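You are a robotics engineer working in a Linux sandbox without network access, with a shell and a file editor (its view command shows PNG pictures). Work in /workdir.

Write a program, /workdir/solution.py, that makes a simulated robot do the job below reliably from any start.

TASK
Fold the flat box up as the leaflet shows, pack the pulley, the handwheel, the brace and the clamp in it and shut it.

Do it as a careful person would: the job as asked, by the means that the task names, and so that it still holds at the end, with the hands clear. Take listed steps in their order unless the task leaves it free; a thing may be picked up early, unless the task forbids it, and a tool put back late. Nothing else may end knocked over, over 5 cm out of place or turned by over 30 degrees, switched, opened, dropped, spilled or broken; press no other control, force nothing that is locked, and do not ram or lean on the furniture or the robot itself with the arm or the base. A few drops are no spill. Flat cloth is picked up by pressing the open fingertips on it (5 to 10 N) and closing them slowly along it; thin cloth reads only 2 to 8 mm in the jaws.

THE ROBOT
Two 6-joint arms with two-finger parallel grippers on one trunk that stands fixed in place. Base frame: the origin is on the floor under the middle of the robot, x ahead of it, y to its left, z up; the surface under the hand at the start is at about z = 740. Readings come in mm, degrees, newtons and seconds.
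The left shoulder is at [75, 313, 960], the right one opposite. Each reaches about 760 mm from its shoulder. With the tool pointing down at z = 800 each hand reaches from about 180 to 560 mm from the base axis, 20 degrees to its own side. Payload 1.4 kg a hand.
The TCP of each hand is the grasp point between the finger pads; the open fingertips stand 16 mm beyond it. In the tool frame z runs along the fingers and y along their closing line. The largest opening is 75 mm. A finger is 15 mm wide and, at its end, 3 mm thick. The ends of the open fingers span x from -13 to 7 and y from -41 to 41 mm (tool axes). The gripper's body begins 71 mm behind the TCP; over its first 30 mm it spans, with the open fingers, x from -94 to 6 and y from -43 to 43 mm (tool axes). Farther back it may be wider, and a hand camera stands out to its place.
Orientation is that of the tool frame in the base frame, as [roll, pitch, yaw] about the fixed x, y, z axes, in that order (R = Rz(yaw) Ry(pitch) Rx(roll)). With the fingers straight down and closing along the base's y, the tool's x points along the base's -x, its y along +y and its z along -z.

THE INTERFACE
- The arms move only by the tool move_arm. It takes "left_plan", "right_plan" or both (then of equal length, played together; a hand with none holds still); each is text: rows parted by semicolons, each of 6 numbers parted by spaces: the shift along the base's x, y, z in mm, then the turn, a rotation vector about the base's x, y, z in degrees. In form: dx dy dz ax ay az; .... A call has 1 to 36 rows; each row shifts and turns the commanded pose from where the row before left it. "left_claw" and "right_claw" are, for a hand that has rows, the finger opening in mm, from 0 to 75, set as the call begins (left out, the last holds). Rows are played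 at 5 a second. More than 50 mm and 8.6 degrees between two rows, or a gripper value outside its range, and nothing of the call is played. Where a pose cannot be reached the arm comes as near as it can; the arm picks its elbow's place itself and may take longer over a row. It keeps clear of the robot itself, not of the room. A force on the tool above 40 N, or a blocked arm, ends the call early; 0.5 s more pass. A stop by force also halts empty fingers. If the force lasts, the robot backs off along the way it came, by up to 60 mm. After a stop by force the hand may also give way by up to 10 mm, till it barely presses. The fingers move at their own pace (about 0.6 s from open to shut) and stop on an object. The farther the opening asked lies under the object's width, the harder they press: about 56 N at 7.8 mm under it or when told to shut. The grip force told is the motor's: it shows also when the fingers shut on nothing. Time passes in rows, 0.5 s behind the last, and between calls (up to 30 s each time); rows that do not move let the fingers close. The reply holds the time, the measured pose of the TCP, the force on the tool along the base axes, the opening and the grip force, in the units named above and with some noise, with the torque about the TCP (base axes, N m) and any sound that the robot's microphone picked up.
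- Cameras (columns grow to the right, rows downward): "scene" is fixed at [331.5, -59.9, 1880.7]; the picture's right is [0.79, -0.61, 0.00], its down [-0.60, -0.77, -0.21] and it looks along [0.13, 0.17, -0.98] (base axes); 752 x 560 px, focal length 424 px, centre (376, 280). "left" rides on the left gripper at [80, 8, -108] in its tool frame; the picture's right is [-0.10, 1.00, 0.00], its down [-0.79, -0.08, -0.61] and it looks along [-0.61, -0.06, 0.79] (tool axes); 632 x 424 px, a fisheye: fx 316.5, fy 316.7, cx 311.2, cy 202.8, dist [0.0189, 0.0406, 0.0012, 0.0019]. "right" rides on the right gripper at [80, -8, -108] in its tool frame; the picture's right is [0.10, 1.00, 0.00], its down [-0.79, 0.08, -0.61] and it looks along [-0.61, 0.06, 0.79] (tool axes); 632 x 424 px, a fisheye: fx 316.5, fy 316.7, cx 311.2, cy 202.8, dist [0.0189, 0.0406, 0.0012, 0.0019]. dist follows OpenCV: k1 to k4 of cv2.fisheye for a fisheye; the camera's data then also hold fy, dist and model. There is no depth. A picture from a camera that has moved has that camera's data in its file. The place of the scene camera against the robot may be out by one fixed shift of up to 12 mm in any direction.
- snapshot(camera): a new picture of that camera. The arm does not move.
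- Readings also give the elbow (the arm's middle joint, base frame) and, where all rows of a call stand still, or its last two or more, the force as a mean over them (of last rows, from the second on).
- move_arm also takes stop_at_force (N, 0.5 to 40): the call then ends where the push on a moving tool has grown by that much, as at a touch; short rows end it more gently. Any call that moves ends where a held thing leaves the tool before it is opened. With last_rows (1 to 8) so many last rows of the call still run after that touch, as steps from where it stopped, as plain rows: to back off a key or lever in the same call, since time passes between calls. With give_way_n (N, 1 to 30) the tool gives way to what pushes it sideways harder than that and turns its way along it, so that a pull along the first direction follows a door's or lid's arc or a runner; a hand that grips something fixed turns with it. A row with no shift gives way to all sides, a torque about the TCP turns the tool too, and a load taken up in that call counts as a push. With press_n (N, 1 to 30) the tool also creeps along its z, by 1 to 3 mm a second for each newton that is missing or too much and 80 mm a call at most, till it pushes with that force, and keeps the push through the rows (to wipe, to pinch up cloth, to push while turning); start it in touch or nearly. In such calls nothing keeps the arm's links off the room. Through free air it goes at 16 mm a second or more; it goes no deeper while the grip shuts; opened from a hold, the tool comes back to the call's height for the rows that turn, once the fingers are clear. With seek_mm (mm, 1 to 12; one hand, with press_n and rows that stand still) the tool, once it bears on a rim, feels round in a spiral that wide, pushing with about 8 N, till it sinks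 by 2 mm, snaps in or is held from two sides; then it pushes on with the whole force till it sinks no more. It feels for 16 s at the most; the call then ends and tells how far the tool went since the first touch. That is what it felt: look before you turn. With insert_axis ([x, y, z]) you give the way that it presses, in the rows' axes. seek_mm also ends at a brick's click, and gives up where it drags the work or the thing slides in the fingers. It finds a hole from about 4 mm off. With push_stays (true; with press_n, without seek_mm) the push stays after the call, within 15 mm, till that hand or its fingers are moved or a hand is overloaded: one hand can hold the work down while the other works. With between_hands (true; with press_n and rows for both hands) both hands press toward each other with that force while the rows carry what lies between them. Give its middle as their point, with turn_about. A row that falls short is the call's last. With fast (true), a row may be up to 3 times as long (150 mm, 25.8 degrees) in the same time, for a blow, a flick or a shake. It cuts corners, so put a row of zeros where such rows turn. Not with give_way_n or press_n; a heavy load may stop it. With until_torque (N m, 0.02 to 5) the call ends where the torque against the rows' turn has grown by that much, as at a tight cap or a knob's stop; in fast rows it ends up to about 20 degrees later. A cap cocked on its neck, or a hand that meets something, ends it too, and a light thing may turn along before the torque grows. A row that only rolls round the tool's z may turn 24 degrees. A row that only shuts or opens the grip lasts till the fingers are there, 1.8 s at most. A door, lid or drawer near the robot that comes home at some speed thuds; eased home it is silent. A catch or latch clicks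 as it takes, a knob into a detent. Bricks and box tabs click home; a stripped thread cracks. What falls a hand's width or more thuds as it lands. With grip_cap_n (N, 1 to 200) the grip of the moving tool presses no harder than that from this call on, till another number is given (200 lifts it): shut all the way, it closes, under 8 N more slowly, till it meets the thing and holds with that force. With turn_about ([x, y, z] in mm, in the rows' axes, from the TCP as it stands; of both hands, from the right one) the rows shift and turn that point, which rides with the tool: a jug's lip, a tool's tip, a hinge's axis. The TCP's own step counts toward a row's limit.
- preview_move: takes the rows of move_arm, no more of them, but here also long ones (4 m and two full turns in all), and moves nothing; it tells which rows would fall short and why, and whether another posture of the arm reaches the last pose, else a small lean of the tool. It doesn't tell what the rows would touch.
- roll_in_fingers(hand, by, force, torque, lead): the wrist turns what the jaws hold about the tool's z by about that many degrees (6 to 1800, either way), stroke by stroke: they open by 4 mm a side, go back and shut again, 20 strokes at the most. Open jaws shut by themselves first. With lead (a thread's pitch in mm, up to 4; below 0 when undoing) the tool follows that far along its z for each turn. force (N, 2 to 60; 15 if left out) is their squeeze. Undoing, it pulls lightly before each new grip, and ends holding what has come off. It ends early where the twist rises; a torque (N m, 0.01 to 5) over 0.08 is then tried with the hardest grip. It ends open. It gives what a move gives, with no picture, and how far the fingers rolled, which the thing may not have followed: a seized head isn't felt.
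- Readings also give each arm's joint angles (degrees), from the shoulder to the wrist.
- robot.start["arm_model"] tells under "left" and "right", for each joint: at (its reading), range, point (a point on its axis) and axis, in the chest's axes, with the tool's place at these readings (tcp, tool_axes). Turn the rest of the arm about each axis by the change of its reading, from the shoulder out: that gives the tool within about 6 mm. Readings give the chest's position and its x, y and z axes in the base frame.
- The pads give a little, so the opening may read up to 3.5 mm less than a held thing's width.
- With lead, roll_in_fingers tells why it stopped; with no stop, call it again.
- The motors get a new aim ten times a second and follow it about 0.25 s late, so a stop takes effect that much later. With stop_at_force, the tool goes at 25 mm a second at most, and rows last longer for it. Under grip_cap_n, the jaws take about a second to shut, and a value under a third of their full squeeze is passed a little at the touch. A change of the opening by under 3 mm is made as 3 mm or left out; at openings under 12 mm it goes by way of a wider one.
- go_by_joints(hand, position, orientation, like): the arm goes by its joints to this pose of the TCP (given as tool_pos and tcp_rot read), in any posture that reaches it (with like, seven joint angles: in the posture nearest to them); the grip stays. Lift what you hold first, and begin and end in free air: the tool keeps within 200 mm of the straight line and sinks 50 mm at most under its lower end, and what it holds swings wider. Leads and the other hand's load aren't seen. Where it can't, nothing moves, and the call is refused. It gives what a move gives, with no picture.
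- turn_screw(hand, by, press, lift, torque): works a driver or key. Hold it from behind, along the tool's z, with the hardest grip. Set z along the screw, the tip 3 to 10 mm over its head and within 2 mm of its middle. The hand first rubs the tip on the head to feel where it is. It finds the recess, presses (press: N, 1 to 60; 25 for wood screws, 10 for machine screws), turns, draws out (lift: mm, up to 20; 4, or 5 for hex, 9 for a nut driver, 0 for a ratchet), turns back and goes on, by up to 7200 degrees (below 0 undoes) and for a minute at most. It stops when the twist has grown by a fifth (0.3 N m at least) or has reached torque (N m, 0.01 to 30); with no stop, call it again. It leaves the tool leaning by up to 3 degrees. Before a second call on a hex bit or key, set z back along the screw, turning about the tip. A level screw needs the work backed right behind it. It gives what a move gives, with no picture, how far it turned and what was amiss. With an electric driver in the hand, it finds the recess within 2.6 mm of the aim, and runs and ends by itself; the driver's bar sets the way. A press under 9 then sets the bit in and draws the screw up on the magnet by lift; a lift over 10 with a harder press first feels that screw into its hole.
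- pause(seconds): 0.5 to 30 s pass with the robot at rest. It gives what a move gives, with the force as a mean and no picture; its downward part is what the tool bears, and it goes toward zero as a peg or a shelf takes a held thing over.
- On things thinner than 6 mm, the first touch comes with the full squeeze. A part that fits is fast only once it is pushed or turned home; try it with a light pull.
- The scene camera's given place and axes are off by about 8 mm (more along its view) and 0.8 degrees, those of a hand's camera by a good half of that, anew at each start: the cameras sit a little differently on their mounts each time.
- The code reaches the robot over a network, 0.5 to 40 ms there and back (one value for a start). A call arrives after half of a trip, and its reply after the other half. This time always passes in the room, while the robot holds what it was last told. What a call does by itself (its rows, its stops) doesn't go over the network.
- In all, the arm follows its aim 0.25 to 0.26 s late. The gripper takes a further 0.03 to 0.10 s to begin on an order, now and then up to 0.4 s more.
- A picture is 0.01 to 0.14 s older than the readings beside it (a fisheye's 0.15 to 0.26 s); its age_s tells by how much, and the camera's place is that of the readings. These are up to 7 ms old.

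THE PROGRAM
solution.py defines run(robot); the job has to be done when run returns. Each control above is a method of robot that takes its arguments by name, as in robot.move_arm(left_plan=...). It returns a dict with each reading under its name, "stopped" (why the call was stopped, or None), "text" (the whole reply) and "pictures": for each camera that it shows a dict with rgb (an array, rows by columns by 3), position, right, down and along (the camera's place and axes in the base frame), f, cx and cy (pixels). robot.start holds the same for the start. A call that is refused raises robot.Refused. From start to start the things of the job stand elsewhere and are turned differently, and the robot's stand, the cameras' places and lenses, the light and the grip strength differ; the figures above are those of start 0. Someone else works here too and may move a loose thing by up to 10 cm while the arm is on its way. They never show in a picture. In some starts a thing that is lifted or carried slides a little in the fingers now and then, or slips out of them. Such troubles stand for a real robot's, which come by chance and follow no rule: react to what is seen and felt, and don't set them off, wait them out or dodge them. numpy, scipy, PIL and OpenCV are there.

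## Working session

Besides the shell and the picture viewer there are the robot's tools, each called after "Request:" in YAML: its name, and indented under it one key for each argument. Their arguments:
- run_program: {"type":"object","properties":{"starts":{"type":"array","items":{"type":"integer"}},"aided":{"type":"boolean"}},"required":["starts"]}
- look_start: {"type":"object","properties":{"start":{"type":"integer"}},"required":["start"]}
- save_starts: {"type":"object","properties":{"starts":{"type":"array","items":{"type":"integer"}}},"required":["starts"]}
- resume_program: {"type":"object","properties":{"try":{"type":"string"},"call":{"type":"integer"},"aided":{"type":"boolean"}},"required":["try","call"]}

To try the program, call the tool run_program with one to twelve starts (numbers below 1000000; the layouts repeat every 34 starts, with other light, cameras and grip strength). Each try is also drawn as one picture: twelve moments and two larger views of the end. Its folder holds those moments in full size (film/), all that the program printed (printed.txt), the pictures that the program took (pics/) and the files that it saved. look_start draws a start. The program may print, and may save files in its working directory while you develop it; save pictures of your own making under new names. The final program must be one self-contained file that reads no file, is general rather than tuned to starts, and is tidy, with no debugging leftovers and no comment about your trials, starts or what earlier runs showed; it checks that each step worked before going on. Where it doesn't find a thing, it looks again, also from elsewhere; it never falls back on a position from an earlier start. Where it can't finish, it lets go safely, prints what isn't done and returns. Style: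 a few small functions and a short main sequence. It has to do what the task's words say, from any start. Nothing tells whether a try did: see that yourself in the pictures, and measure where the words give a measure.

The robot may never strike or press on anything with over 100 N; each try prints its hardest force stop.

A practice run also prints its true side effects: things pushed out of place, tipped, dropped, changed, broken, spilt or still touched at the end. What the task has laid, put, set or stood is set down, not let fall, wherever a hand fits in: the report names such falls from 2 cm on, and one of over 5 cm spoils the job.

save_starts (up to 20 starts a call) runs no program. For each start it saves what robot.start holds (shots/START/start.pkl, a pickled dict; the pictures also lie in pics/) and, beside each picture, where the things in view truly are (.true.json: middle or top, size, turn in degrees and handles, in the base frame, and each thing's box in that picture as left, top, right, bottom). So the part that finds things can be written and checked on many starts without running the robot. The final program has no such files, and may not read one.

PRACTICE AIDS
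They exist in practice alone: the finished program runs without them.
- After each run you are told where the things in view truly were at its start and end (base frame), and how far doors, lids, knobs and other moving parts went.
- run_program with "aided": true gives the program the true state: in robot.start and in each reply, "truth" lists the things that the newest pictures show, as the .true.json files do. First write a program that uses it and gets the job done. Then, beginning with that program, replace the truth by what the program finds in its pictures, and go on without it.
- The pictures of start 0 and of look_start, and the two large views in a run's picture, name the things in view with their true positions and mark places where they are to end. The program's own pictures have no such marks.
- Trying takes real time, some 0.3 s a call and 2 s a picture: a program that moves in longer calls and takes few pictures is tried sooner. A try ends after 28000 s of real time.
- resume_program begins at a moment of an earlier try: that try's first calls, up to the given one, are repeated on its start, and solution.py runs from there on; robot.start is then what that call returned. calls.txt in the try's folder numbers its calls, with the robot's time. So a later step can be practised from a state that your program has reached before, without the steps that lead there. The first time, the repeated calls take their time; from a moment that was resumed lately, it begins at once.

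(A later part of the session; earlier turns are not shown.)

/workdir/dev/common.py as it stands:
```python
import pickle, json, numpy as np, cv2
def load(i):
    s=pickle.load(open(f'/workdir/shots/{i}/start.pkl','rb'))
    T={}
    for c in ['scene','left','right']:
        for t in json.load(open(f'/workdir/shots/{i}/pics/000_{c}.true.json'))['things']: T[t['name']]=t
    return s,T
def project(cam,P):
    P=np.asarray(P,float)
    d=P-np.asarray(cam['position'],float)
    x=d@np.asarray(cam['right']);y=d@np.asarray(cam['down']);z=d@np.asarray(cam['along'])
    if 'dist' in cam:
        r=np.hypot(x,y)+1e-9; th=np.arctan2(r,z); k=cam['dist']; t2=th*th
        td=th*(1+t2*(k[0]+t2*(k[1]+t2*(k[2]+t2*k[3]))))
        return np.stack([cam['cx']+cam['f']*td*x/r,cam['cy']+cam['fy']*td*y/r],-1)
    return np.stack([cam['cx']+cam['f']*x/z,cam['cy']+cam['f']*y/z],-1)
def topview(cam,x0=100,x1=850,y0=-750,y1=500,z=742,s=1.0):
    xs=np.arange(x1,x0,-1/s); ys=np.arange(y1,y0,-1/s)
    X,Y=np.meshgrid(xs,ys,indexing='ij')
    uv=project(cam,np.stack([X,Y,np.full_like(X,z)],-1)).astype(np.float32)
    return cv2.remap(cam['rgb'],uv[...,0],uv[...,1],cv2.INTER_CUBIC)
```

View /workdir/view/t0.jpg

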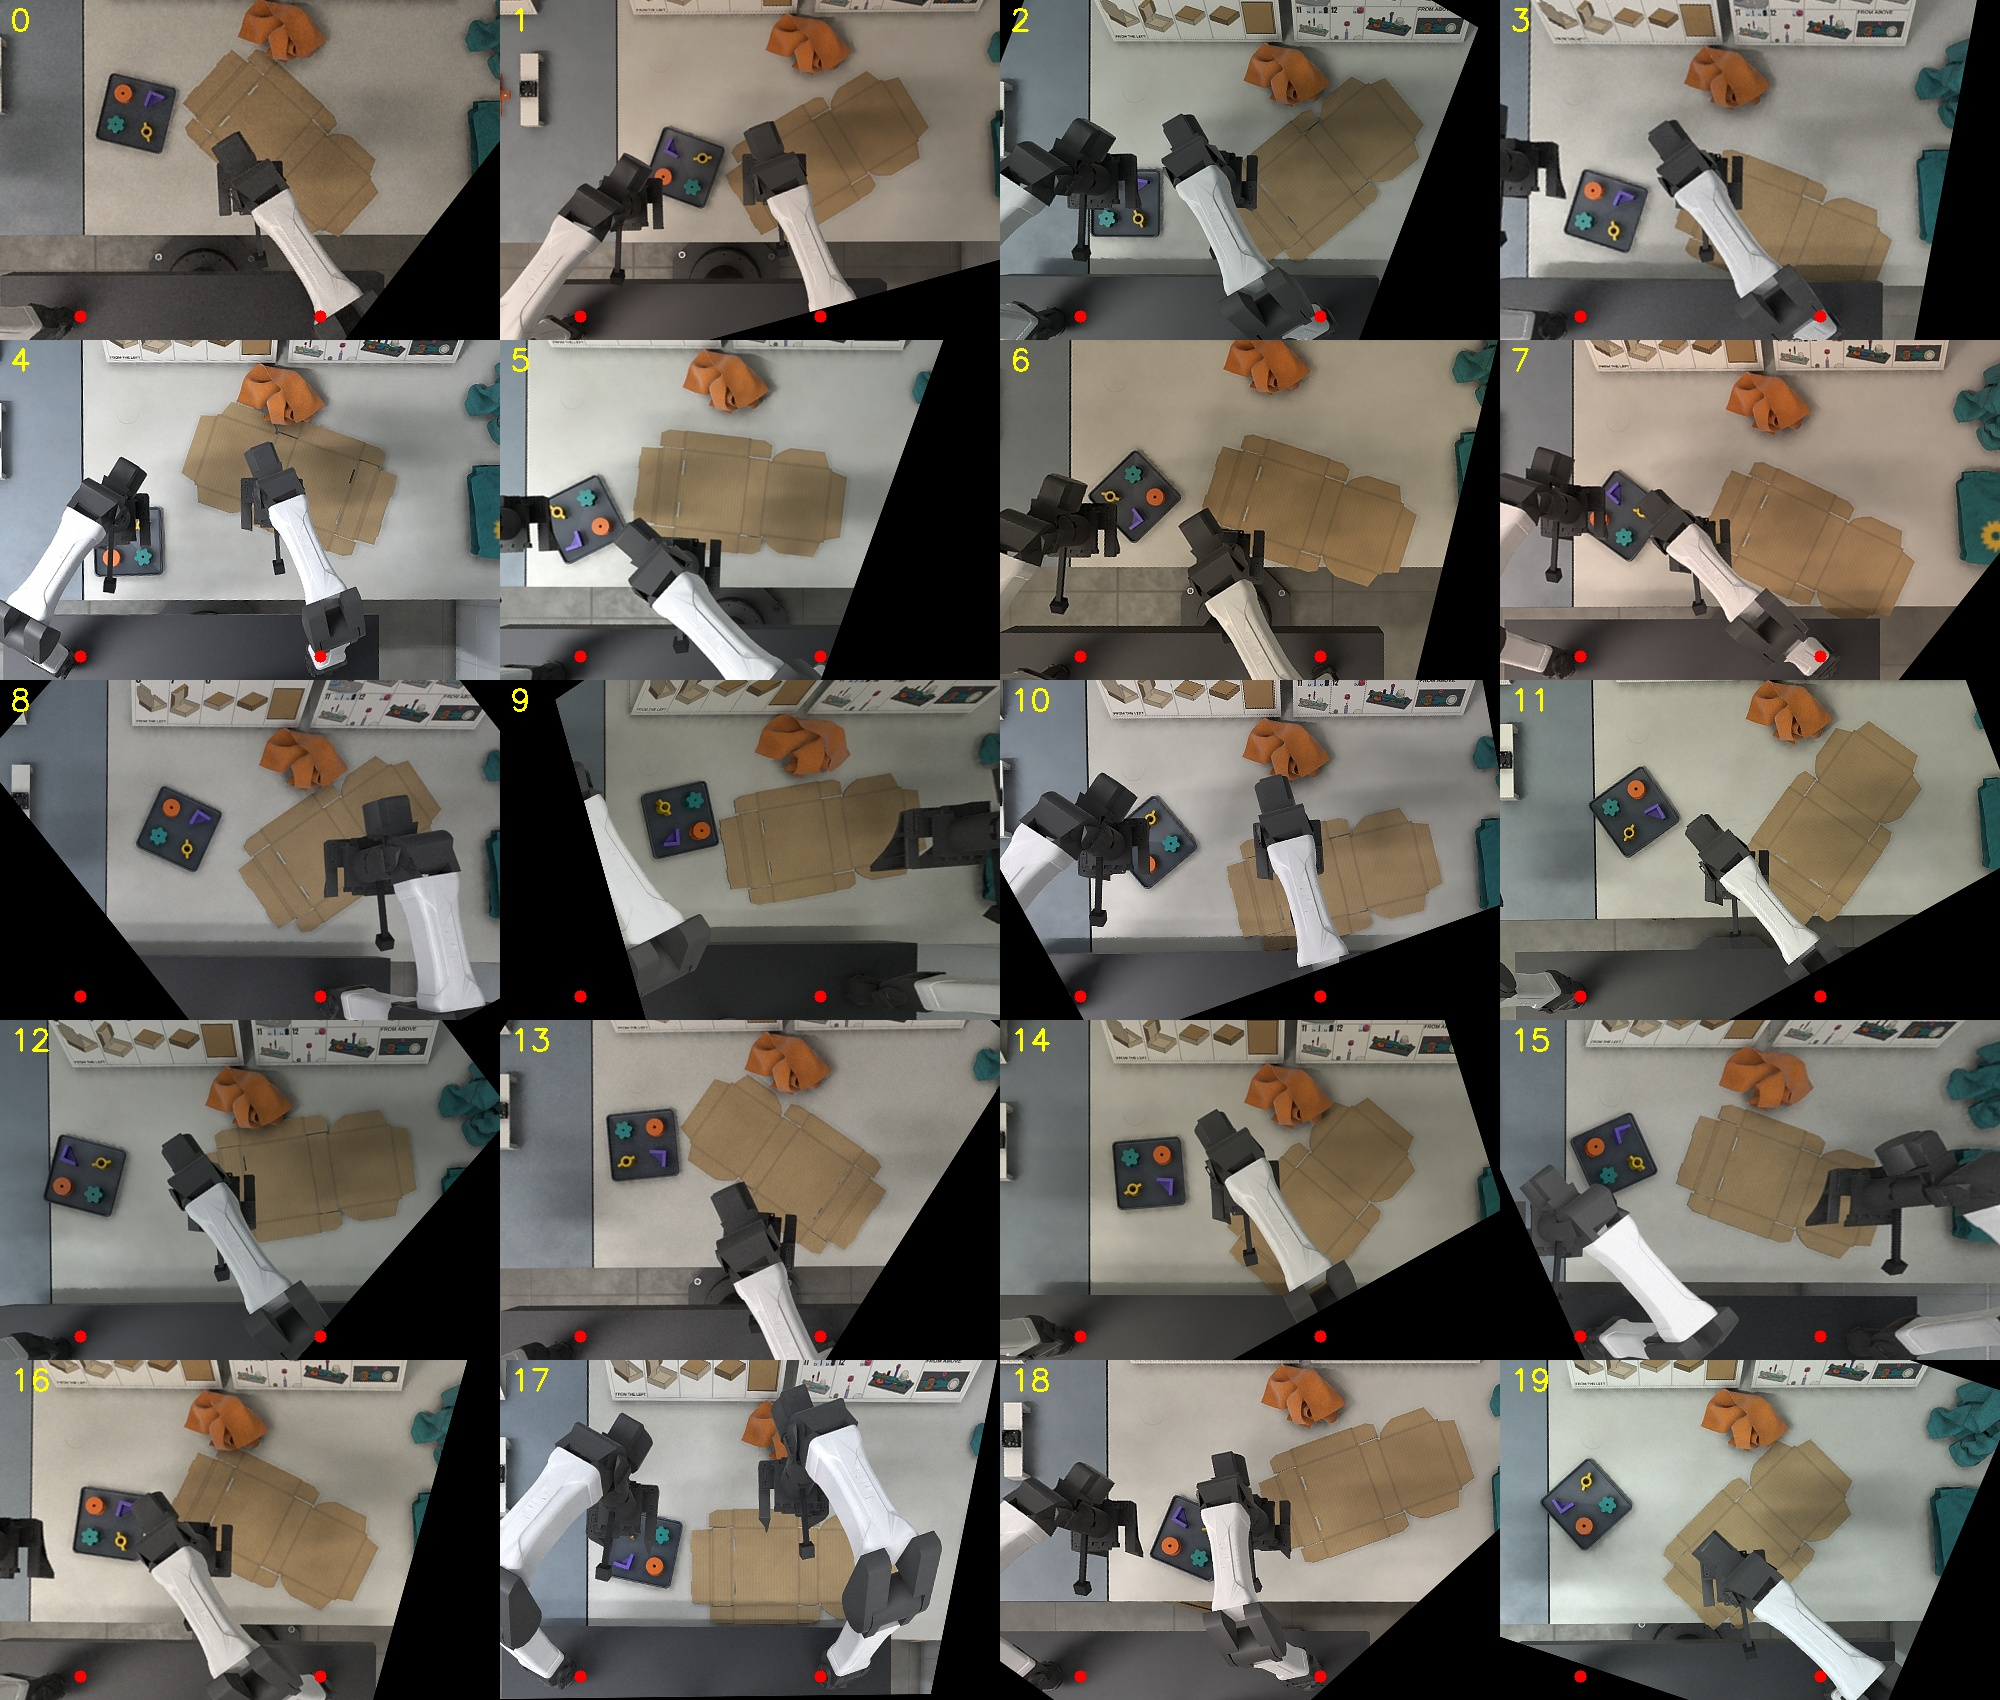

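View /workdir/view/t1.jpg

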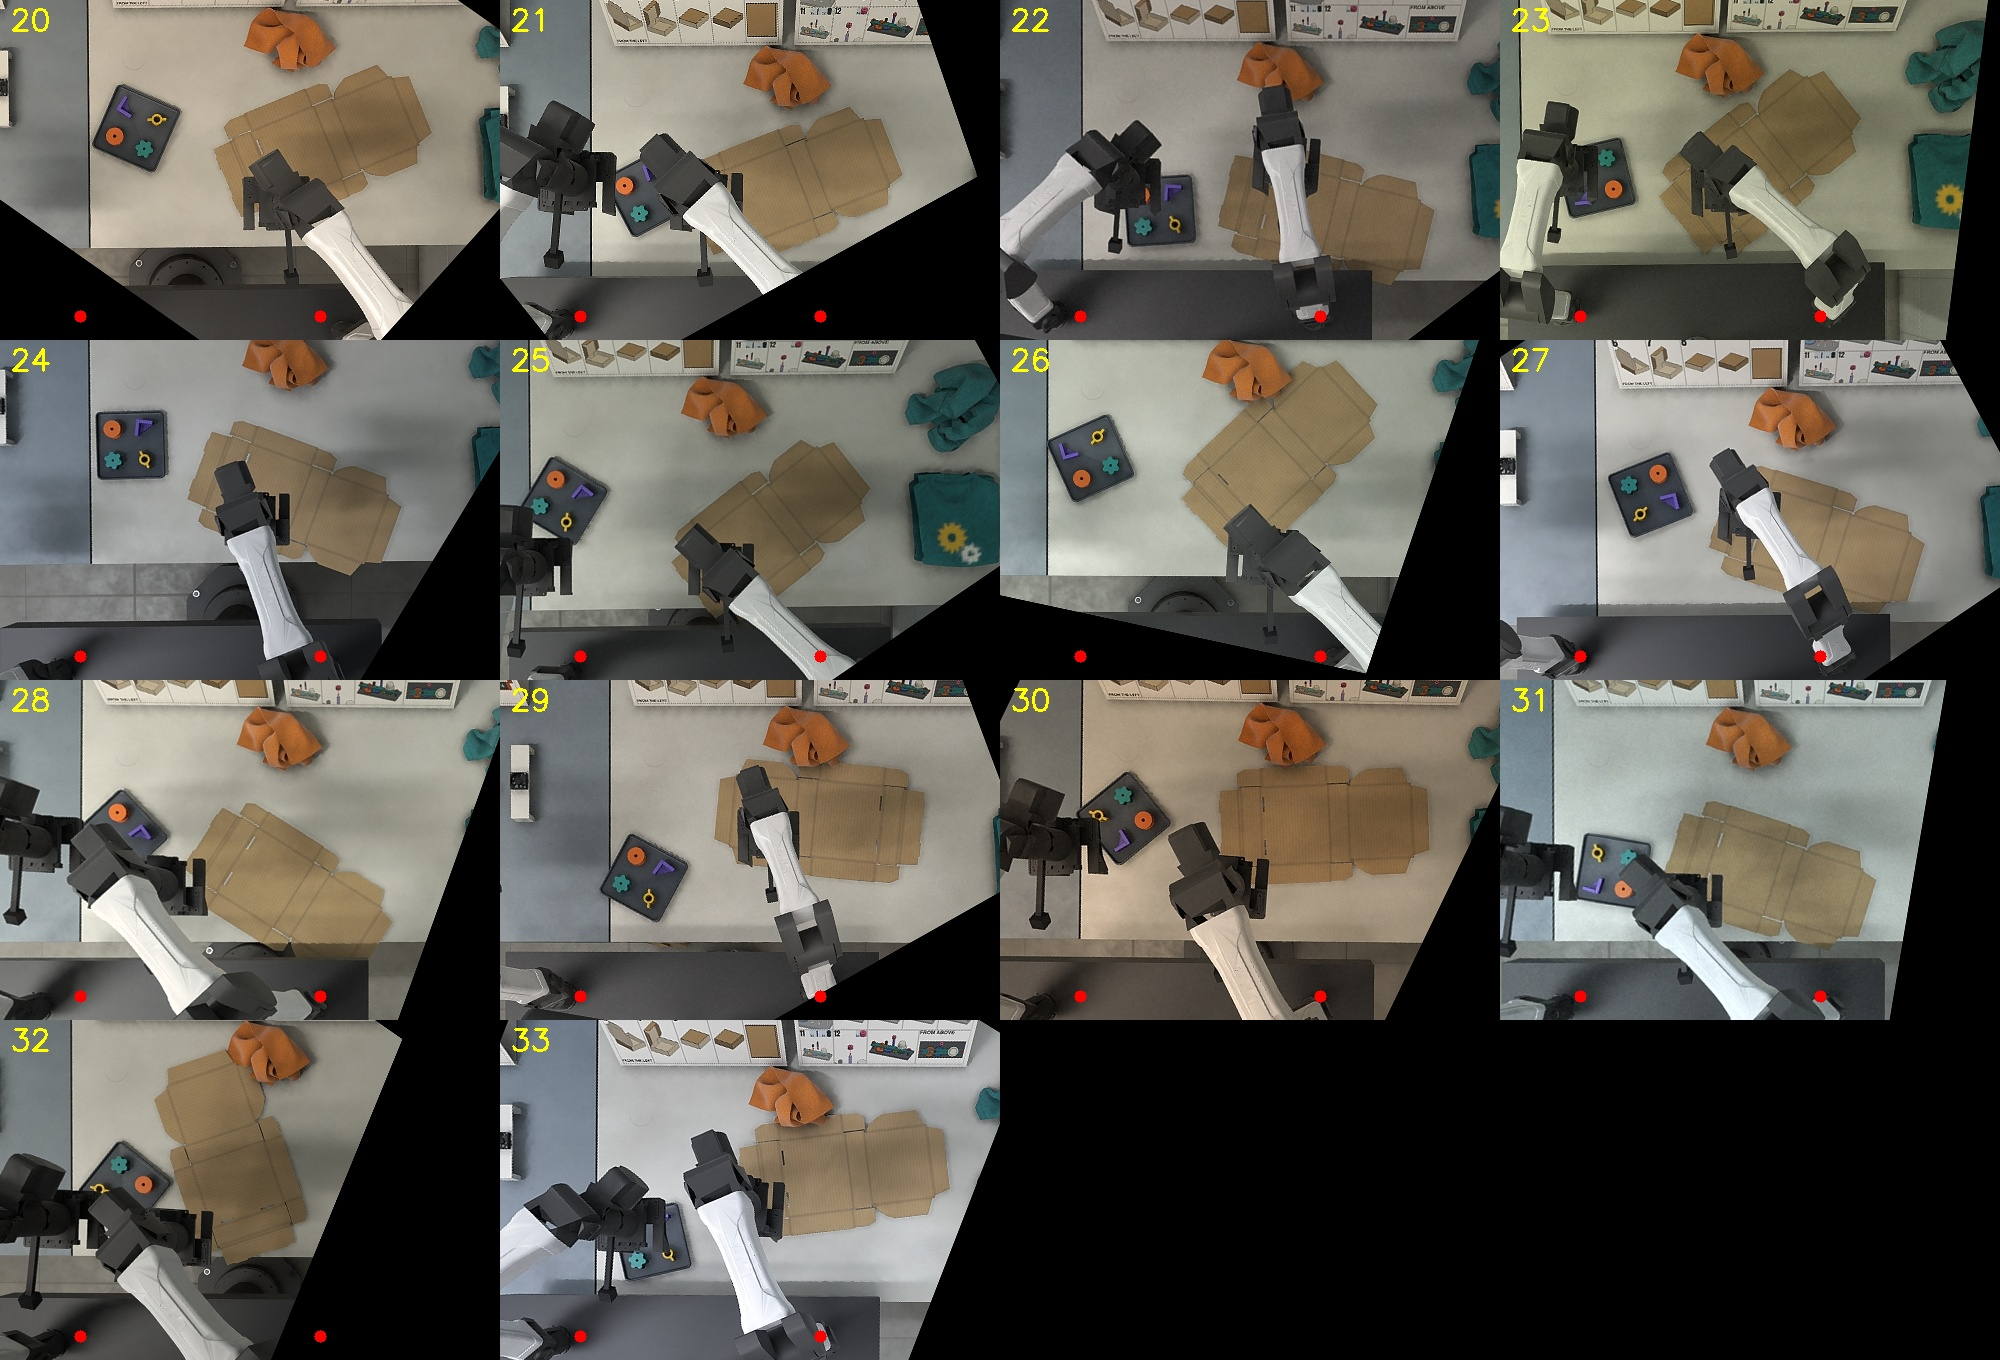

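```bash
cd /workdir; python3 - <<'E'
import sys; sys.path.insert(0,'dev')
from common import *
s,T=load(2)
im=s['pictures']['scene']['rgb'][:,:,::-1]
src=np.float32([[598,-10],[752+20,218],[598,293],[504,102]])
s,T=load(8); im=s['pictures']['scene']['rgb'][:,:,::-1]
src=np.float32([[0,237],[208,42],[289,178],[136,341]])
H=cv2.getPerspectiveTransform(src,np.float32([[0,0],[1600,0],[1600,1100],[0,1100]]))
cv2.imwrite('view/a.jpg',cv2.warpPerspective(im,H,(1600,1100),flags=cv2.INTER_LANCZOS4))
for i in (2,5,8,9,17,22):
    s,T=load(i)
    b=T['flat box']; c=np.array(b['centre']); a=np.radians(b['yaw']); ex=np.array([np.cos(a),np.sin(a),0]); ey=np.array([-np.sin(a),np.cos(a),0])
    print(i)
    for n,t in T.items():
        if 'pivot' in t:
            f=lambda p: np.round([(np.array(p)-c)@ex,(np.array(p)-c)@ey,p[2]-740],1)
            print('  ',n,'c',f(t['centre']),'piv',f(t['pivot']),'ax',np.round([np.array(t['axis'])@ex,np.array(t['axis'])@ey],1),t['now'],t['shut_open'],[f(h) for h in t.get('handles',[])])
E
```

```text
2
   flat box wall top c [   0.6 -136.2    1. ] piv [  -0.5 -132.8    1. ] ax [-1.  0.] -0.0 [90.0, 0.0] []
   flat box inner wall c [ 1.000e-01 -1.632e+02  1.000e+00] piv [   0.2 -139.8    1. ] ax [-1.  0.] -0.0 [90.0, 0.0] [array([   0. , -178.9,    1. ])]
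   flat box front wall c [   0.3 -108.6    1. ] piv [ -0.4 -84.5   1. ] ax [-1.  0.] -0.0 [90.0, 0.0] []
   flat box left front ear c [-120.2 -110.6    1. ] piv [-121.4  -80.9    1. ] ax [-1.  0.] -0.0 [90.0, 0.0] [array([-110.4, -133.2,    1. ])]
   flat box right front ear c [ 120.4 -110.1    1. ] piv [121.4 -80.9   1. ] ax [-1.  0.] -0.0 [90.0, 0.0] [array([ 116.7, -133.2,    1. ])]
   flat box left side c [-120.6   -0.6    1. ] piv [-96.5   0.1   1. ] ax [0. 1.] 0.0 [90.0, 0.0] []
   flat box right side c [120.7  -0.8   1. ] piv [96.5 -0.1  1. ] ax [-0. -1.] 0.0 [90.0, 0.0] []
   flat box back wall c [  0.5 107.9   1. ] piv [-0.2 83.7  1. ] ax [ 1. -0.] -0.0 [90.0, 0.0] []
   flat box left back ear c [-120.1  107.3    1. ] piv [-121.2   79.5    1. ] ax [ 1. -0.] 0.0 [90.0, 0.0] [array([-111.2,  127.3,    1. ])]
5
   flat box right side c [120.8  -1.4   1. ] piv [96.6 -0.9  1. ] ax [-0. -1.] 0.0 [90.0, 0.0] []
   flat box right back ear c [121.6 106.3   1. ] piv [122.4  79.2   1. ] ax [ 1. -0.] 0.0 [90.0, 0.0] [array([117.4, 127. ,   1. ])]
   flat box right front ear c [ 120.3 -111.     1. ] piv [121.2 -81.8   1. ] ax [-1.  0.] -0.0 [90.0, 0.0] [array([ 115.6, -133.6,    1. ])]
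   flat box right lid wing c [112.4 212.9   1. ] piv [ 93.6 209.9   1. ] ax [-0. -1.] 0.0 [90.0, 0.0] [array([126.2, 224.4,   1. ])]
   flat box inner wall c [  -1. -163.    1.] piv [  -0.5 -138.8    1. ] ax [-1.  0.] 0.0 [90.0, 0.0] [array([  -1.4, -178.1,    1. ])]
   flat box back wall c [  0.7 107.7   1. ] piv [ 0.3 83.5  1. ] ax [ 1. -0.] -0.0 [90.0, 0.0] []
   flat box wall top c [  -0.8 -135.8    1. ] piv [  -1.1 -132.8    1. ] ax [-1.  0.] -0.0 [90.0, 0.0] []
   flat box front wall c [  -0.6 -108.7    1. ] piv [ -0.2 -84.5   1. ] ax [-1.  0.] -0.0 [90.0, 0.0] []
   flat box lid c [  1.9 211.4   1. ] piv [  1.2 131.9   1. ] ax [ 1. -0.] 0.0 [90.0, 0.0] []
8
   flat box right front ear c [ 120.1 -110.9    1. ] piv [121.3 -81.3   1. ] ax [-1.  0.] 0.0 [90.0, 0.0] [array([ 115.4, -133.3,    1. ])]
   flat box front wall c [  -0.3 -108.5    2. ] piv [ -0.3 -84.1   1. ] ax [-1.  0.] 0.0 [90.0, 0.0] []
   flat box wall top c [  -0.3 -136.5    2. ] piv [  -0.3 -132.9    2. ] ax [-1.  0.] -0.0 [90.0, 0.0] []
   flat box inner wall c [  -0.7 -163.1    2. ] piv [  -0.7 -138.7    2. ] ax [-1.  0.] -0.0 [90.0, 0.0] [array([  -0.8, -178.9,    2. ])]
   flat box right side c [120.7  -0.3   2. ] piv [96.3 -0.3  2. ] ax [-0. -1.] 0.0 [90.0, 0.0] []
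   flat box left front ear c [-120.7 -109.6    2. ] piv [-121.4  -81.     2. ] ax [-1.  0.] 0.0 [90.0, 0.0] [array([-111.5, -133.1,    1. ])]
   flat box left side c [-120.7    0.3    2. ] piv [-96.8  -0.6   2. ] ax [0. 1.] 0.0 [90.0, 0.0] []
   flat box right back ear c [120.4 107.4   2. ] piv [120.8  80.2   2. ] ax [ 1. -0.] -0.0 [90.0, 0.0] [array([116.1, 127.5,   2. ])]
   flat box back wall c [ -0.3 107.6   2. ] piv [ 0.3 84.1  2. ] ax [ 1. -0.] -0.0 [90.0, 0.0] []
9
   flat box right side c [120.8   0.    1. ] piv [96.5  0.2  1. ] ax [-0. -1.] 0.0 [90.0, 0.0] []
   flat box right front ear c [ 119.6 -110.5    1. ] piv [120.7 -81.2   1. ] ax [-1.  0.] -0.0 [90.0, 0.0] [array([ 115.6, -133.1,    1. ])]
   flat box front wall c [  -0.7 -107.5    1. ] piv [ -0.5 -83.2   1. ] ax [-1.  0.] -0.0 [90.0, 0.0] []
   flat box wall top c [  -0.4 -135.     1. ] piv [  -0.9 -131.8    1. ] ax [-1.  0.] -0.0 [90.0, 0.0] []
   flat box inner wall c [  -1.2 -162.3    1. ] piv [  -1.  -137.9    1. ] ax [-1.  0.] 0.0 [90.0, 0.0] [array([  -0.8, -177.6,    1. ])]
   flat box right back ear c [121.5 107.5   1. ] piv [121.8  80.1   1. ] ax [ 1. -0.] 0.0 [90.0, 0.0] [array([116.9, 127.6,   1. ])]
   flat box back wall c [  0.9 108.5   1. ] piv [ 0.6 84.2  1. ] ax [ 1. -0.] -0.0 [90.0, 0.0] []
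   flat box left side c [-120.7    1.     1. ] piv [-96.3   0.7   1. ] ax [0. 1.] 0.0 [90.0, 0.0] []
   flat box left front ear c [-120.7 -108.7    1. ] piv [-121.6  -79.1    1. ] ax [-1.  0.] -0.0 [90.0, 0.0] [array([-111.6, -131.6,    1. ])]
17
   flat box left side c [-121.     1.1    1. ] piv [-97.    0.7   1. ] ax [0. 1.] 0.0 [90.0, 0.0] []
   flat box back wall c [  0.9 108.    1. ] piv [ 0.5 84.   1. ] ax [ 1. -0.] -0.0 [90.0, 0.0] []
   flat box front wall c [  -0.9 -108.     1. ] piv [ -0.5 -84.    1. ] ax [-1.  0.] -0.0 [90.0, 0.0] []
   flat box left back ear c [-120.1  108.1    1. ] piv [-120.6   81.1    1. ] ax [ 1. -0.] 0.0 [90.0, 0.0] [array([-109.8,  128.9,    1. ])]
   flat box inner wall c [  -1.8 -163.     1. ] piv [  -1.4 -139.     1. ] ax [-1.  0.] -0.0 [90.0, 0.0] [array([  -1.1, -178. ,    1. ])]
   flat box right side c [121.   -1.1   1. ] piv [96.  -0.7  1. ] ax [-0. -1.] 0.0 [90.0, 0.0] []
   flat box wall top c [  -1.4 -136.     1. ] piv [  -1.3 -132.     1. ] ax [-1.  0.] -0.0 [90.0, 0.0] []
   flat box left front ear c [-121.9 -108.9    1. ] piv [-122.4  -79.9    1. ] ax [-1.  0.] -0.0 [90.0, 0.0] [array([-112.3, -132.1,    1. ])]
   flat box right back ear c [120.9 106.9   1. ] piv [121.4  79.9   1. ] ax [ 1. -0.] 0.0 [90.0, 0.0] [array([117.2, 127. ,   1. ])]
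22
   flat box front wall c [   0.2 -108.2    1. ] piv [  0.4 -84.4   1. ] ax [-1. -0.] -0.0 [90.0, 0.0] []
   flat box right side c [120.5   0.2   1. ] piv [96.8  0.4  1. ] ax [ 0. -1.] 0.0 [90.0, 0.0] []
   flat box back wall c [ -0.2 108.2   1. ] piv [-0.4 84.4  1. ] ax [1. 0.] -0.0 [90.0, 0.0] []
   flat box wall top c [   0.9 -135.8    1. ] piv [   0.9 -131.7    1. ] ax [-1. -0.] -0.0 [90.0, 0.0] []
   flat box inner wall c [   1.4 -162.5    1. ] piv [   0.6 -139.     1. ] ax [-1. -0.] 0.0 [90.0, 0.0] [array([   1.1, -178. ,    1. ])]
   flat box left side c [-120.5   -0.2    1. ] piv [-96.8  -0.4   1. ] ax [-0.  1.] 0.0 [90.0, 0.0] []
   flat box right front ear c [ 121. -109.    1.] piv [121.9 -79.9   1. ] ax [-1. -0.] -0.0 [90.0, 0.0] [array([ 117.5, -132.5,    1. ])]
   flat box right back ear c [120.4 108.3   1. ] piv [120.8  81.7   1. ] ax [1. 0.] 0.0 [90.0, 0.0] [array([116.3, 129. ,   1. ])]
   flat box left front ear c [-119.9 -110.3    1. ] piv [-120.8  -81.7    1. ] ax [-1. -0.] -0.0 [90.0, 0.0] [array([-110. , -133.6,    1. ])]
```

View /workdir/view/a.jpg

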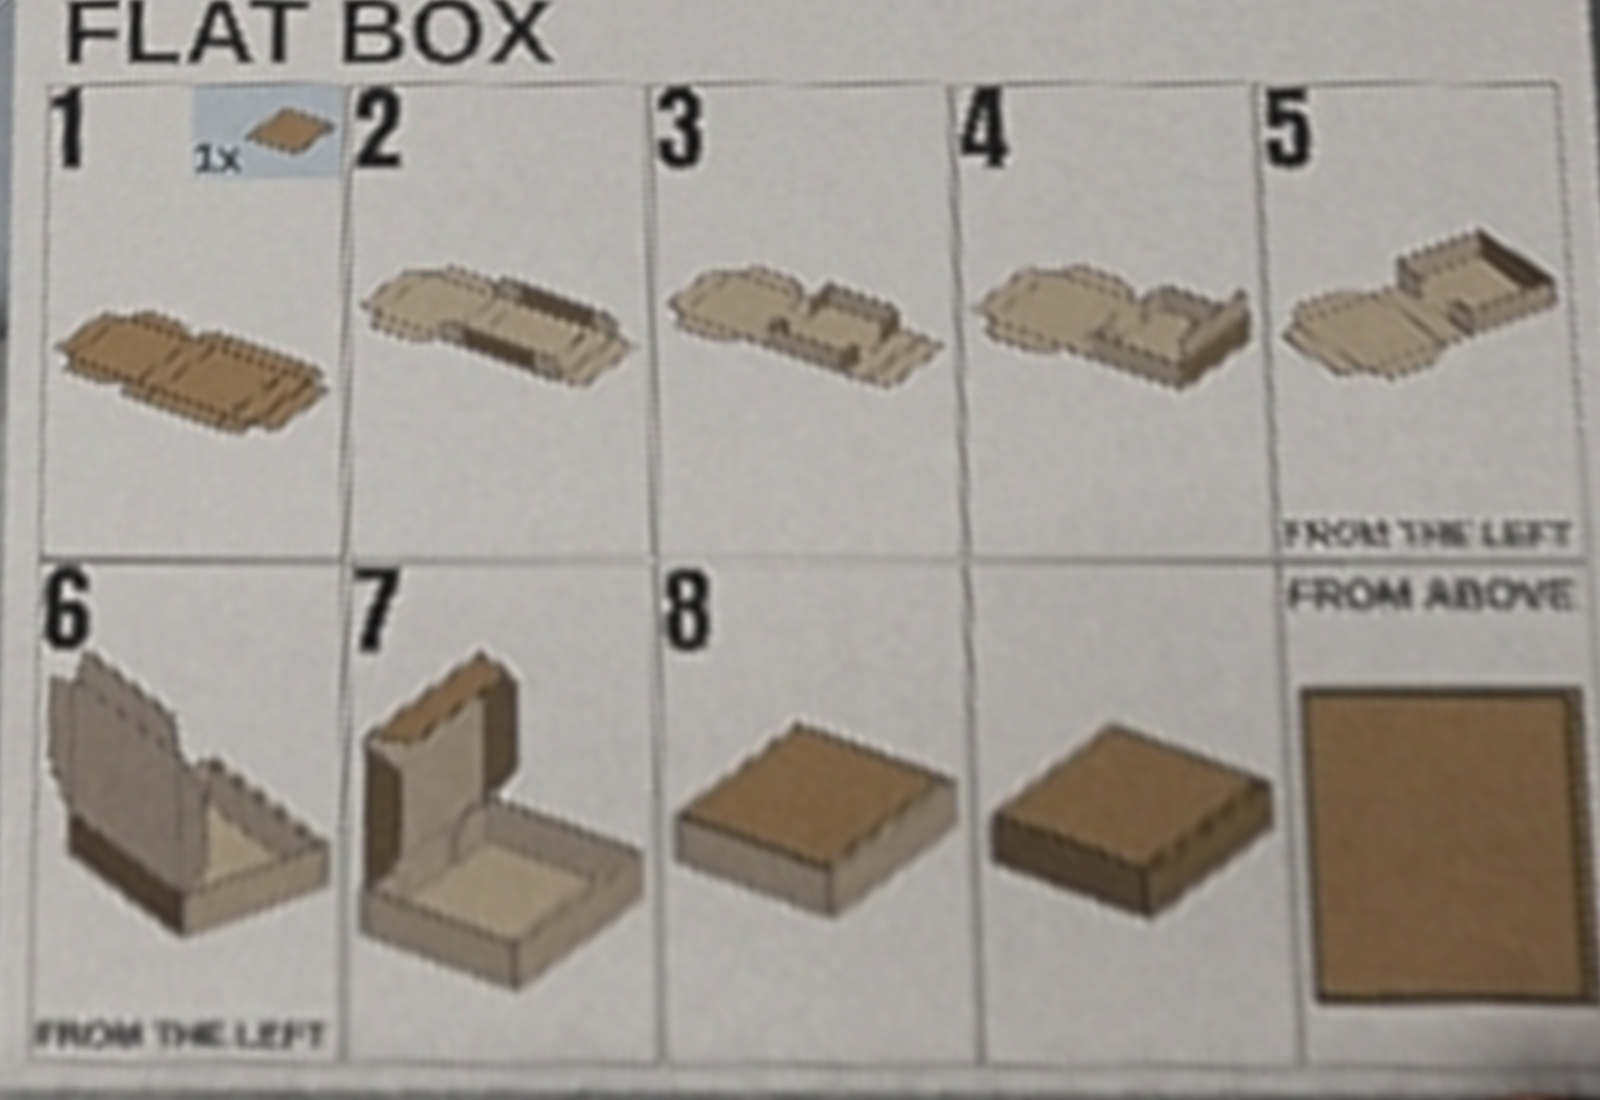

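```bash
cd /workdir; cat > dev/kin.py <<'E'
import sys; sys.path.insert(0,'/workdir/dev')
from common import *
from scipy.spatial.transform import Rotation as Rot
def fk_model(m,q):
    p=np.array(m['tcp'],float); R=np.array(m['tool_axes'],float).T
    pts=[np.array(x,float) for x in m['point']]
    for j in range(6,-1,-1):
        a=np.array(m['axis'][j],float)
        if not a.any(): continue
        r=Rot.from_rotvec(a/np.linalg.norm(a)*np.radians(q[j]-m['at'][j])).as_matrix()
        p=pts[j]+r@(p-pts[j]); R=r@R
        for k in range(j+1,7): pts[k]=pts[j]+r@(pts[k]-pts[j])
    return p,R,pts
if __name__=='__main__':
  np.set_printoptions(precision=2,suppress=True)
  for i in (0,5,9):
    s,T=load(i)
    for h in ('left','right'):
        m=s['arm_model'][h]
        p,R,pts=fk_model(m,[0,0,0,90,90,90,0])
        print(i,h,p,R.round(3).tolist(),np.array(pts).round(1).tolist(), m['axis'][0], m['axis'][5],m['axis'][6])
E
python3 dev/kin.py
```

```text
0 left [281.03 299.98  83.71] [[-1.0, -0.0, -0.0], [-0.0, 1.0, -0.0], [0.0, -0.0, -1.0]] [[60.0, 300.0, -40.9], [79.9, 300.0, 0.0], [79.9, 300.0, 0.0], [80.0, 300.0, 264.0], [325.0, 300.0, 324.0], [364.5, 300.0, 250.0], [325.0, 300.1, 214.7]] [0.0, 0.0, -1.0] [0.766, 0.6428, 0.0059] [0.0004, -0.0096, 1.0]
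0 right [ 280.96 -300.05   83.7 ] [[-1.0, -0.0, 0.0], [-0.0, 1.0, -0.0], [-0.0, -0.0, -1.0]] [[60.0, -300.0, -40.9], [80.0, -300.0, 0.0], [80.0, -300.0, 0.0], [80.0, -300.0, 264.0], [325.0, -300.0, 324.1], [364.5, -300.0, 250.0], [325.1, -300.0, 214.8]] [0.0, 0.0, 1.0] [-0.8564, -0.5162, -0.0041] [0.0007, 0.0067, -1.0]
5 left [281.01 300.02  83.74] [[-1.0, 0.0, -0.0], [0.0, 1.0, -0.0], [0.0, -0.0, -1.0]] [[60.0, 300.0, -40.9], [80.0, 300.0, -0.0], [80.0, 300.0, -0.0], [80.0, 300.0, 264.0], [325.0, 300.0, 324.0], [364.5, 300.0, 250.0], [324.9, 300.0, 214.7]] [0.0, 0.0, -1.0] [0.9988, -0.0493, 0.0005] [-0.0003, 0.0044, 1.0]
5 right [ 280.97 -299.95   83.7 ] [[-1.0, -0.0, -0.0], [-0.0, 1.0, -0.0], [0.0, -0.0, -1.0]] [[60.0, -300.0, -40.9], [80.0, -300.0, -0.0], [80.0, -300.0, -0.0], [80.0, -299.9, 264.0], [325.0, -300.0, 324.0], [364.5, -300.0, 250.0], [325.0, -300.0, 214.7]] [0.0, 0.0, 1.0] [-0.6909, -0.723, 0.0002] [0.0024, -0.0026, -1.0]
9 left [281.01 300.01  83.66] [[-1.0, -0.0, -0.0], [-0.0, 1.0, -0.0], [0.0, -0.0, -1.0]] [[60.0, 300.0, -40.9], [80.0, 300.0, 0.0], [80.0, 300.0, 0.0], [80.0, 300.0, 264.0], [325.0, 300.0, 323.9], [364.5, 300.0, 250.0], [325.1, 300.0, 214.6]] [0.0, 0.0, -1.0] [0.9053, 0.4247, 0.007] [-0.0026, -0.011, 0.9999]
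9 right [ 280.97 -299.97   83.71] [[-1.0, -0.0, -0.0], [-0.0, 1.0, -0.0], [0.0, -0.0, -1.0]] [[60.0, -300.0, -40.9], [80.0, -300.0, -0.0], [80.0, -300.0, -0.0], [80.0, -300.0, 264.0], [325.0, -300.0, 324.0], [364.5, -300.0, 250.0], [325.0, -300.0, 214.7]] [0.0, 0.0, 1.0] [-0.9729, -0.2311, -0.0008] [0.0003, 0.0025, -1.0]
```

```bash
cd /workdir; cat > dev/lib0.py <<'E'
import numpy as np, cv2, pickle, time
from scipy.spatial.transform import Rotation as Rot
np.set_printoptions(precision=1, suppress=True, linewidth=200)
HANDS = ('left', 'right')
def rot(axis, deg):
    a = np.asarray(axis, float); return Rot.from_rotvec(a / np.linalg.norm(a) * np.radians(deg)).as_matrix()
def rpy(v): return Rot.from_euler('xyz', v, degrees=True).as_matrix()
def rvec(R): return np.degrees(Rot.from_matrix(R).as_rotvec())
X, Y, Z = np.eye(3)
DOWN = np.diag([-1., 1., -1.])
def tool(yaw=0, tilt=0, roll=0):
    return rot(Z, yaw) @ rot(Y, -tilt) @ DOWN @ rot(Z, roll)
class Dev:
    def __init__(s, robot):
        s.r = robot; s.last = robot.start; s.n = 0; s.log = []
        s.cmd = {h: s.pose(h) for h in HANDS}
    def pose(s, h): return np.array(s.last[h + '_tool_pos'], float), rpy(s.last[h + '_tcp_rot'])
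    def note(s, rep, tag=''):
        s.last = {**s.last, **rep}; s.n += 1; s.log.append((tag, rep))
    def show(s, h, tag=''):
        p, R = s.pose(h); c, C = s.cmd[h]
        print(s.n, tag, h, 't', s.last['time_s'], 'p', p, 'err', p - c, rvec(R @ C.T), 'F', s.last[h + '_contact_force'], 'w', s.last[h + '_gripper_width'], s.last[h + '_grip_force'], 'stop', s.last['stopped'])
    def path(s, ways, step=40, turn=8, hold=0, tag='', **kw):
        """ways: hand -> list of (p,R)"""
        K = max(len(w) for w in ways.values())
        rows = {h: [] for h in ways}
        for k in range(K):
            seg = {}
            for h, w in ways.items():
                p, R = w[min(k, len(w) - 1)]; p0, R0 = s.cmd[h]
                p = p0 if p is None else np.asarray(p, float); R = R0 if R is None else R
                seg[h] = np.r_[p - p0, rvec(R @ R0.T)]; s.cmd[h] = (p, R)
            n = max(1, *[int(np.ceil(max(np.linalg.norm(d[:3]) / step, np.linalg.norm(d[3:]) / turn) - 1e-6)) for d in seg.values()])
            for h in ways: rows[h] += [seg[h] / n] * n
        for h in ways: rows[h] += [np.zeros(6)] * hold
        N = len(rows[h])
        for i in range(0, N, 36):
            a = {h + '_plan': '; '.join(' '.join('%.3f' % v for v in r) for r in rows[h][i:i + 36]) for h in ways}
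            rep = s.r.move_arm(**a, **kw); s.note(rep, tag)
            if rep['stopped']:
                for h in ways: s.show(h, tag + ' STOP')
                for h in ways: s.cmd[h] = s.pose(h)
                return rep
        for h in ways: s.show(h, tag)
        return rep
    def go(s, h, p=None, R=None, claw=None, **kw):
        if claw is not None: kw[h + '_claw'] = claw
        return s.path({h: [(p, R)]}, **kw)
    def by(s, h, d, **kw): return s.go(h, s.cmd[h][0] + np.asarray(d, float), **kw)
    def snap(s, cam, tag=''):
        rep = s.r.snapshot(camera=cam); s.note(rep, 'snap ' + cam + ' ' + tag); return rep
    def save(s): pickle.dump(s.log, open('log.pkl', 'wb'))
E
cat > dev/e1.py <<'E'
def run(robot):
    d = Dev(robot)
    print(robot.start.keys())
    t=time.time()
    rep = d.path({'left': [([250, 480, 1000], tool(20))], 'right': [([250, -480, 1000], tool(-20))]})
    print(time.time()-t, rep.keys(), rep['text'], rep.get('pictures', {}).keys())
    t=time.time(); rep = d.snap('scene'); print(time.time()-t, rep.keys(), rep['text'])
    print(rep.get('truth'))
    # leaflet
    d.go('left', [560, 100, 960], tool(-10, 35)); d.snap('left')
    d.go('left', [700, 60, 930], tool(-10, 45)); d.snap('left')
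    # look at the other hand
    d.go('left', [380, 250, 930], tool(-80, 45))
    d.go('right', [400, -80, 900], tool(0)); d.snap('left')
    d.go('right', [400, -80, 900], tool(90)); d.snap('left')
    d.go('right', claw=0, hold=4); d.snap('left'); d.snap('right')
    d.go('right', [400, -80, 900], tool(0)); d.snap('left')
    d.go('left', [250, 480, 1000], tool(20))
    d.go('right', [480, -30, 900], tool(20,-10), claw=75); d.snap('right')
    d.go('right', [400, -260, 850], tool(0,-10)); d.snap('right')
    d.go('right', [320, -200, 790], tool(0), claw=0)
    rep = d.by('right', [0,0,-50], step=4, stop_at_force=5); print(rep['text'])
    d.by('right', [0,0,0], hold=3)
    d.by('right', [0,0,-3], hold=3)
    d.by('right', [0,0,-3], hold=3)
    d.by('right', [0,0,-3], hold=3)
    d.snap('right')
    d.by('right', [0,0,40], hold=3)
    print(robot.preview_move(right_plan='400 0 0 0 0 0'))
    d.save()
E
cat dev/lib0.py dev/e1.py > solution.py
```

```text
(no output)
```

Request:
run_program:
  starts: [5]
  aided: true

```text
start 5: the program ran to its end; ended at 36 s after 30 calls; force stops 0; side effects: none; picture: runs/003_start5/film.png
truly, at the start (base frame, mm): flat box middle [483.0, -30.0, 741.0], turned 174.0 degrees; pulley middle [395.0, 237.0, 753.0], turned 27.0 degrees; flat box inside top [483.0, -31.0, 743.0], turned 174.0 degrees; handwheel middle [465.0, 272.0, 753.0], turned 37.0 degrees; brace middle [360.0, 306.0, 753.0], turned 19.0 degrees; clamp middle [429.0, 342.0, 753.0], turned 52.0 degrees; order tray middle [412.0, 289.0, 745.0], turned 27.0 degrees; flat box right side middle [363.0, -16.0, 741.0], turned to 0.0 degrees (shut 90.0, open 0.0); flat box right back ear middle [351.0, -123.0, 741.0], turned to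 0.0 degrees (shut 90.0, open 0.0); flat box right front ear middle [375.0, 93.0, 741.0], turned to -0.0 degrees (shut 90.0, open 0.0); flat box right lid wing middle [349.0, -230.0, 741.0], turned to 0.0 degrees (shut 90.0, open 0.0); flat box inner wall middle [501.0, 132.0, 741.0], turned to 0.0 degrees (shut 90.0, open 0.0); flat box back wall middle [471.0, -137.0, 741.0], turned to -0.0 degrees (shut 90.0, open 0.0); flat box wall top middle [498.0, 105.0, 741.0], turned to -0.0 degrees (shut 90.0, open 0.0); flat box front wall middle [495.0, 78.0, 741.0], turned to -0.0 degrees (shut 90.0, open 0.0); flat box lid middle [459.0, -240.0, 741.0], turned to 0.0 degrees (shut 90.0, open 0.0)
truly, at the end (base frame, mm): flat box middle [483.0, -30.0, 741.0], turned 174.0 degrees; pulley middle [395.0, 237.0, 753.0], turned 27.0 degrees; flat box inside top [483.0, -31.0, 743.0], turned 174.0 degrees; handwheel middle [465.0, 272.0, 753.0], turned 37.0 degrees; brace middle [360.0, 306.0, 753.0], turned 19.0 degrees; clamp middle [429.0, 342.0, 753.0], turned 52.0 degrees; flat box right lid wing middle [349.0, -230.0, 741.0], turned to 0.0 degrees (shut 90.0, open 0.0); flat box right back ear middle [351.0, -123.0, 741.0], turned to 0.0 degrees (shut 90.0, open 0.0); flat box lid middle [459.0, -240.0, 741.0], turned to 0.0 degrees (shut 90.0, open 0.0); flat box lid flap middle [448.0, -338.0, 741.0], turned to 0.0 degrees (shut 90.0, open 0.0); flat box back wall middle [471.0, -137.0, 741.0], turned to -0.0 degrees (shut 90.0, open 0.0); flat box right side middle [363.0, -16.0, 741.0], turned to 0.0 degrees (shut 90.0, open 0.0); flat box left lid wing middle [569.0, -255.0, 741.0], turned to 0.0 degrees (shut 90.0, open 0.0); flat box left back ear middle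 [591.0, -150.0, 741.0], turned to 0.0 degrees (shut 90.0, open 0.0); flat box right front ear middle [375.0, 93.0, 741.0], turned to -0.0 degrees (shut 90.0, open 0.0); flat box front wall middle [495.0, 78.0, 741.0], turned to -0.0 degrees (shut 90.0, open 0.0)
truly, parts that move: flat box right side turns from 90 (shut) to 0 (open) degrees: 0 at the start, 0 to 0 on the way, 0 at the end; flat box right back ear turns from 90 (shut) to 0 (open) degrees: 0 at the start, 0 to 0 on the way, 0 at the end; flat box right front ear turns from 90 (shut) to 0 (open) degrees: -0 at the start, -0 to -0 on the way, -0 at the end; flat box right lid wing turns from 90 (shut) to 0 (open) degrees: 0 at the start, 0 to 0 on the way, 0 at the end; flat box inner wall turns from 90 (shut) to 0 (open) degrees: 0 at the start, 0 to 0 on the way, 0 at the end; flat box back wall turns from 90 (shut) to 0 (open) degrees: -0 at the start, -0 to -0 on the way, -0 at the end; flat box wall top turns from 90 (shut) to 0 (open) degrees: -0 at the start, -0 to -0 on the way, -0 at the end; flat box front wall turns from 90 (shut) to 0 (open) degrees: -0 at the start, -0 to -0 on the way, -0 at the end
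 'yaw': 174.0}, {'name': 'handwheel', 'centre': [465.0, 272.0, 753.0], 'size': [44.0, 40.0, 18.0], 'yaw': 37.0, 'tilt': 0, 'foot_top_z': [744.0, 762.0]}, {'name': 'brace', 'centre': [360.0, 306.0, 753.0], 'size': [40.0, 40.0, 18.0], 'yaw': 19.0, 'tilt': 0, 'foot_top_z': [744.0, 762.0]}, {'name': 'clamp', 'centre': [429.0, 342.0, 753.0], 'size': [46.0, 26.0, 18.0], 'yaw': 52.0, 'tilt': 0, 'foot_top_z': [744.0, 762.0]}, {'name': 'flat box right lid wing', 'centre': [349.0, -230.0, 741.0], 'handles': [[334.0, -240.0, 741.0]], 'moves': 'turns', 'axis': [0.11, 0.99, 0.0], 'pivot': [368.0, -229.0, 741.0], 'now': 0.0, 'shut_open': [90.0, 0.0]}, {'name': 'flat box right back ear', 'centre': [351.0, -123.0, 741.0], 'handles': [[353.0, -144.0, 741.0]], 'moves': 'turns', 'axis': [-0.99, 0.11, 0.0], 'pivot': [353.0, -96.0, 741.0], 'now': 0.0, 'shut_open': [90.0, 0.0]}, {'name': 'flat box lid', 'centre': [459.0, -240.0, 741.0], 'moves': 'turns', 'axis': [-0.99, 0.11, 0.0], 'pivot': [468.0, -161.0, 741.0], 'now': 0.0, 'shut_open': [90.0, 0.0]}, {'name': 'flat box lid flap', 'centre': [448.0, -338.0, 741.0], 'handles': [[447.0, -350.0, 741.0]], 'moves': 'turns', 'axis': [-0.99, 0.11, 0.0], 'pivot': [450.0, -318.0, 741.0], 'now': 0.0, 'shut_open': [90.0, 0.0]}, {'name': 'flat box back wall', 'centre': [471.0, -137.0, 741.0], 'moves': 'turns', 'axis': [-0.99, 0.11, 0.0], 'pivot': [474.0, -113.0, 741.0], 'now': -0.0, 'shut_open': [90.0, 0.0]}, {'name': 'flat box right side', 'centre': [363.0, -16.0, 741.0], 'moves': 'turns', 'axis': [0.11, 0.99, 0.0], 'pivot': [387.0, -19.0, 741.0], 'now': 0.0, 'shut_open': [90.0, 0.0]}, {'name': 'flat box left lid wing', 'centre': [569.0, -255.0, 741.0], 'handles': [[581.0, -268.0, 741.0]], 'moves': 'turns', 'axis': [-0.11, -0.99, 0.0], 'pivot': [551.0,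 -250.0, 741.0], 'now': 0.0, 'shut_open': [90.0, 0.0]}, {'name': 'flat box left back ear', 'centre': [591.0, -150.0, 741.0], 'handles': [[579.0, -170.0, 741.0]], 'moves': 'turns', 'axis': [-0.99, 0.11, 0.0], 'pivot': [594.0, -123.0, 741.0], 'now': 0.0, 'shut_open': [90.0, 0.0]}, {'name': 'flat box right front ear', 'centre': [375.0, 93.0, 741.0], 'handles': [[382.0, 115.0, 741.0]], 'moves': 'turns', 'axis': [0.99, -0.11, 0.0], 'pivot': [371.0, 64.0, 741.0], 'now': -0.0, 'shut_open': [90.0, 0.0]}, {'name': 'flat box front wall', 'centre': [495.0, 78.0, 741.0], 'moves': 'turns', 'axis': [0.99, -0.11, 0.0], 'pivot': [492.0, 54.0, 741.0], 'now': -0.0, 'shut_open': [90.0, 0.0]}], 'pictures': {}}
```

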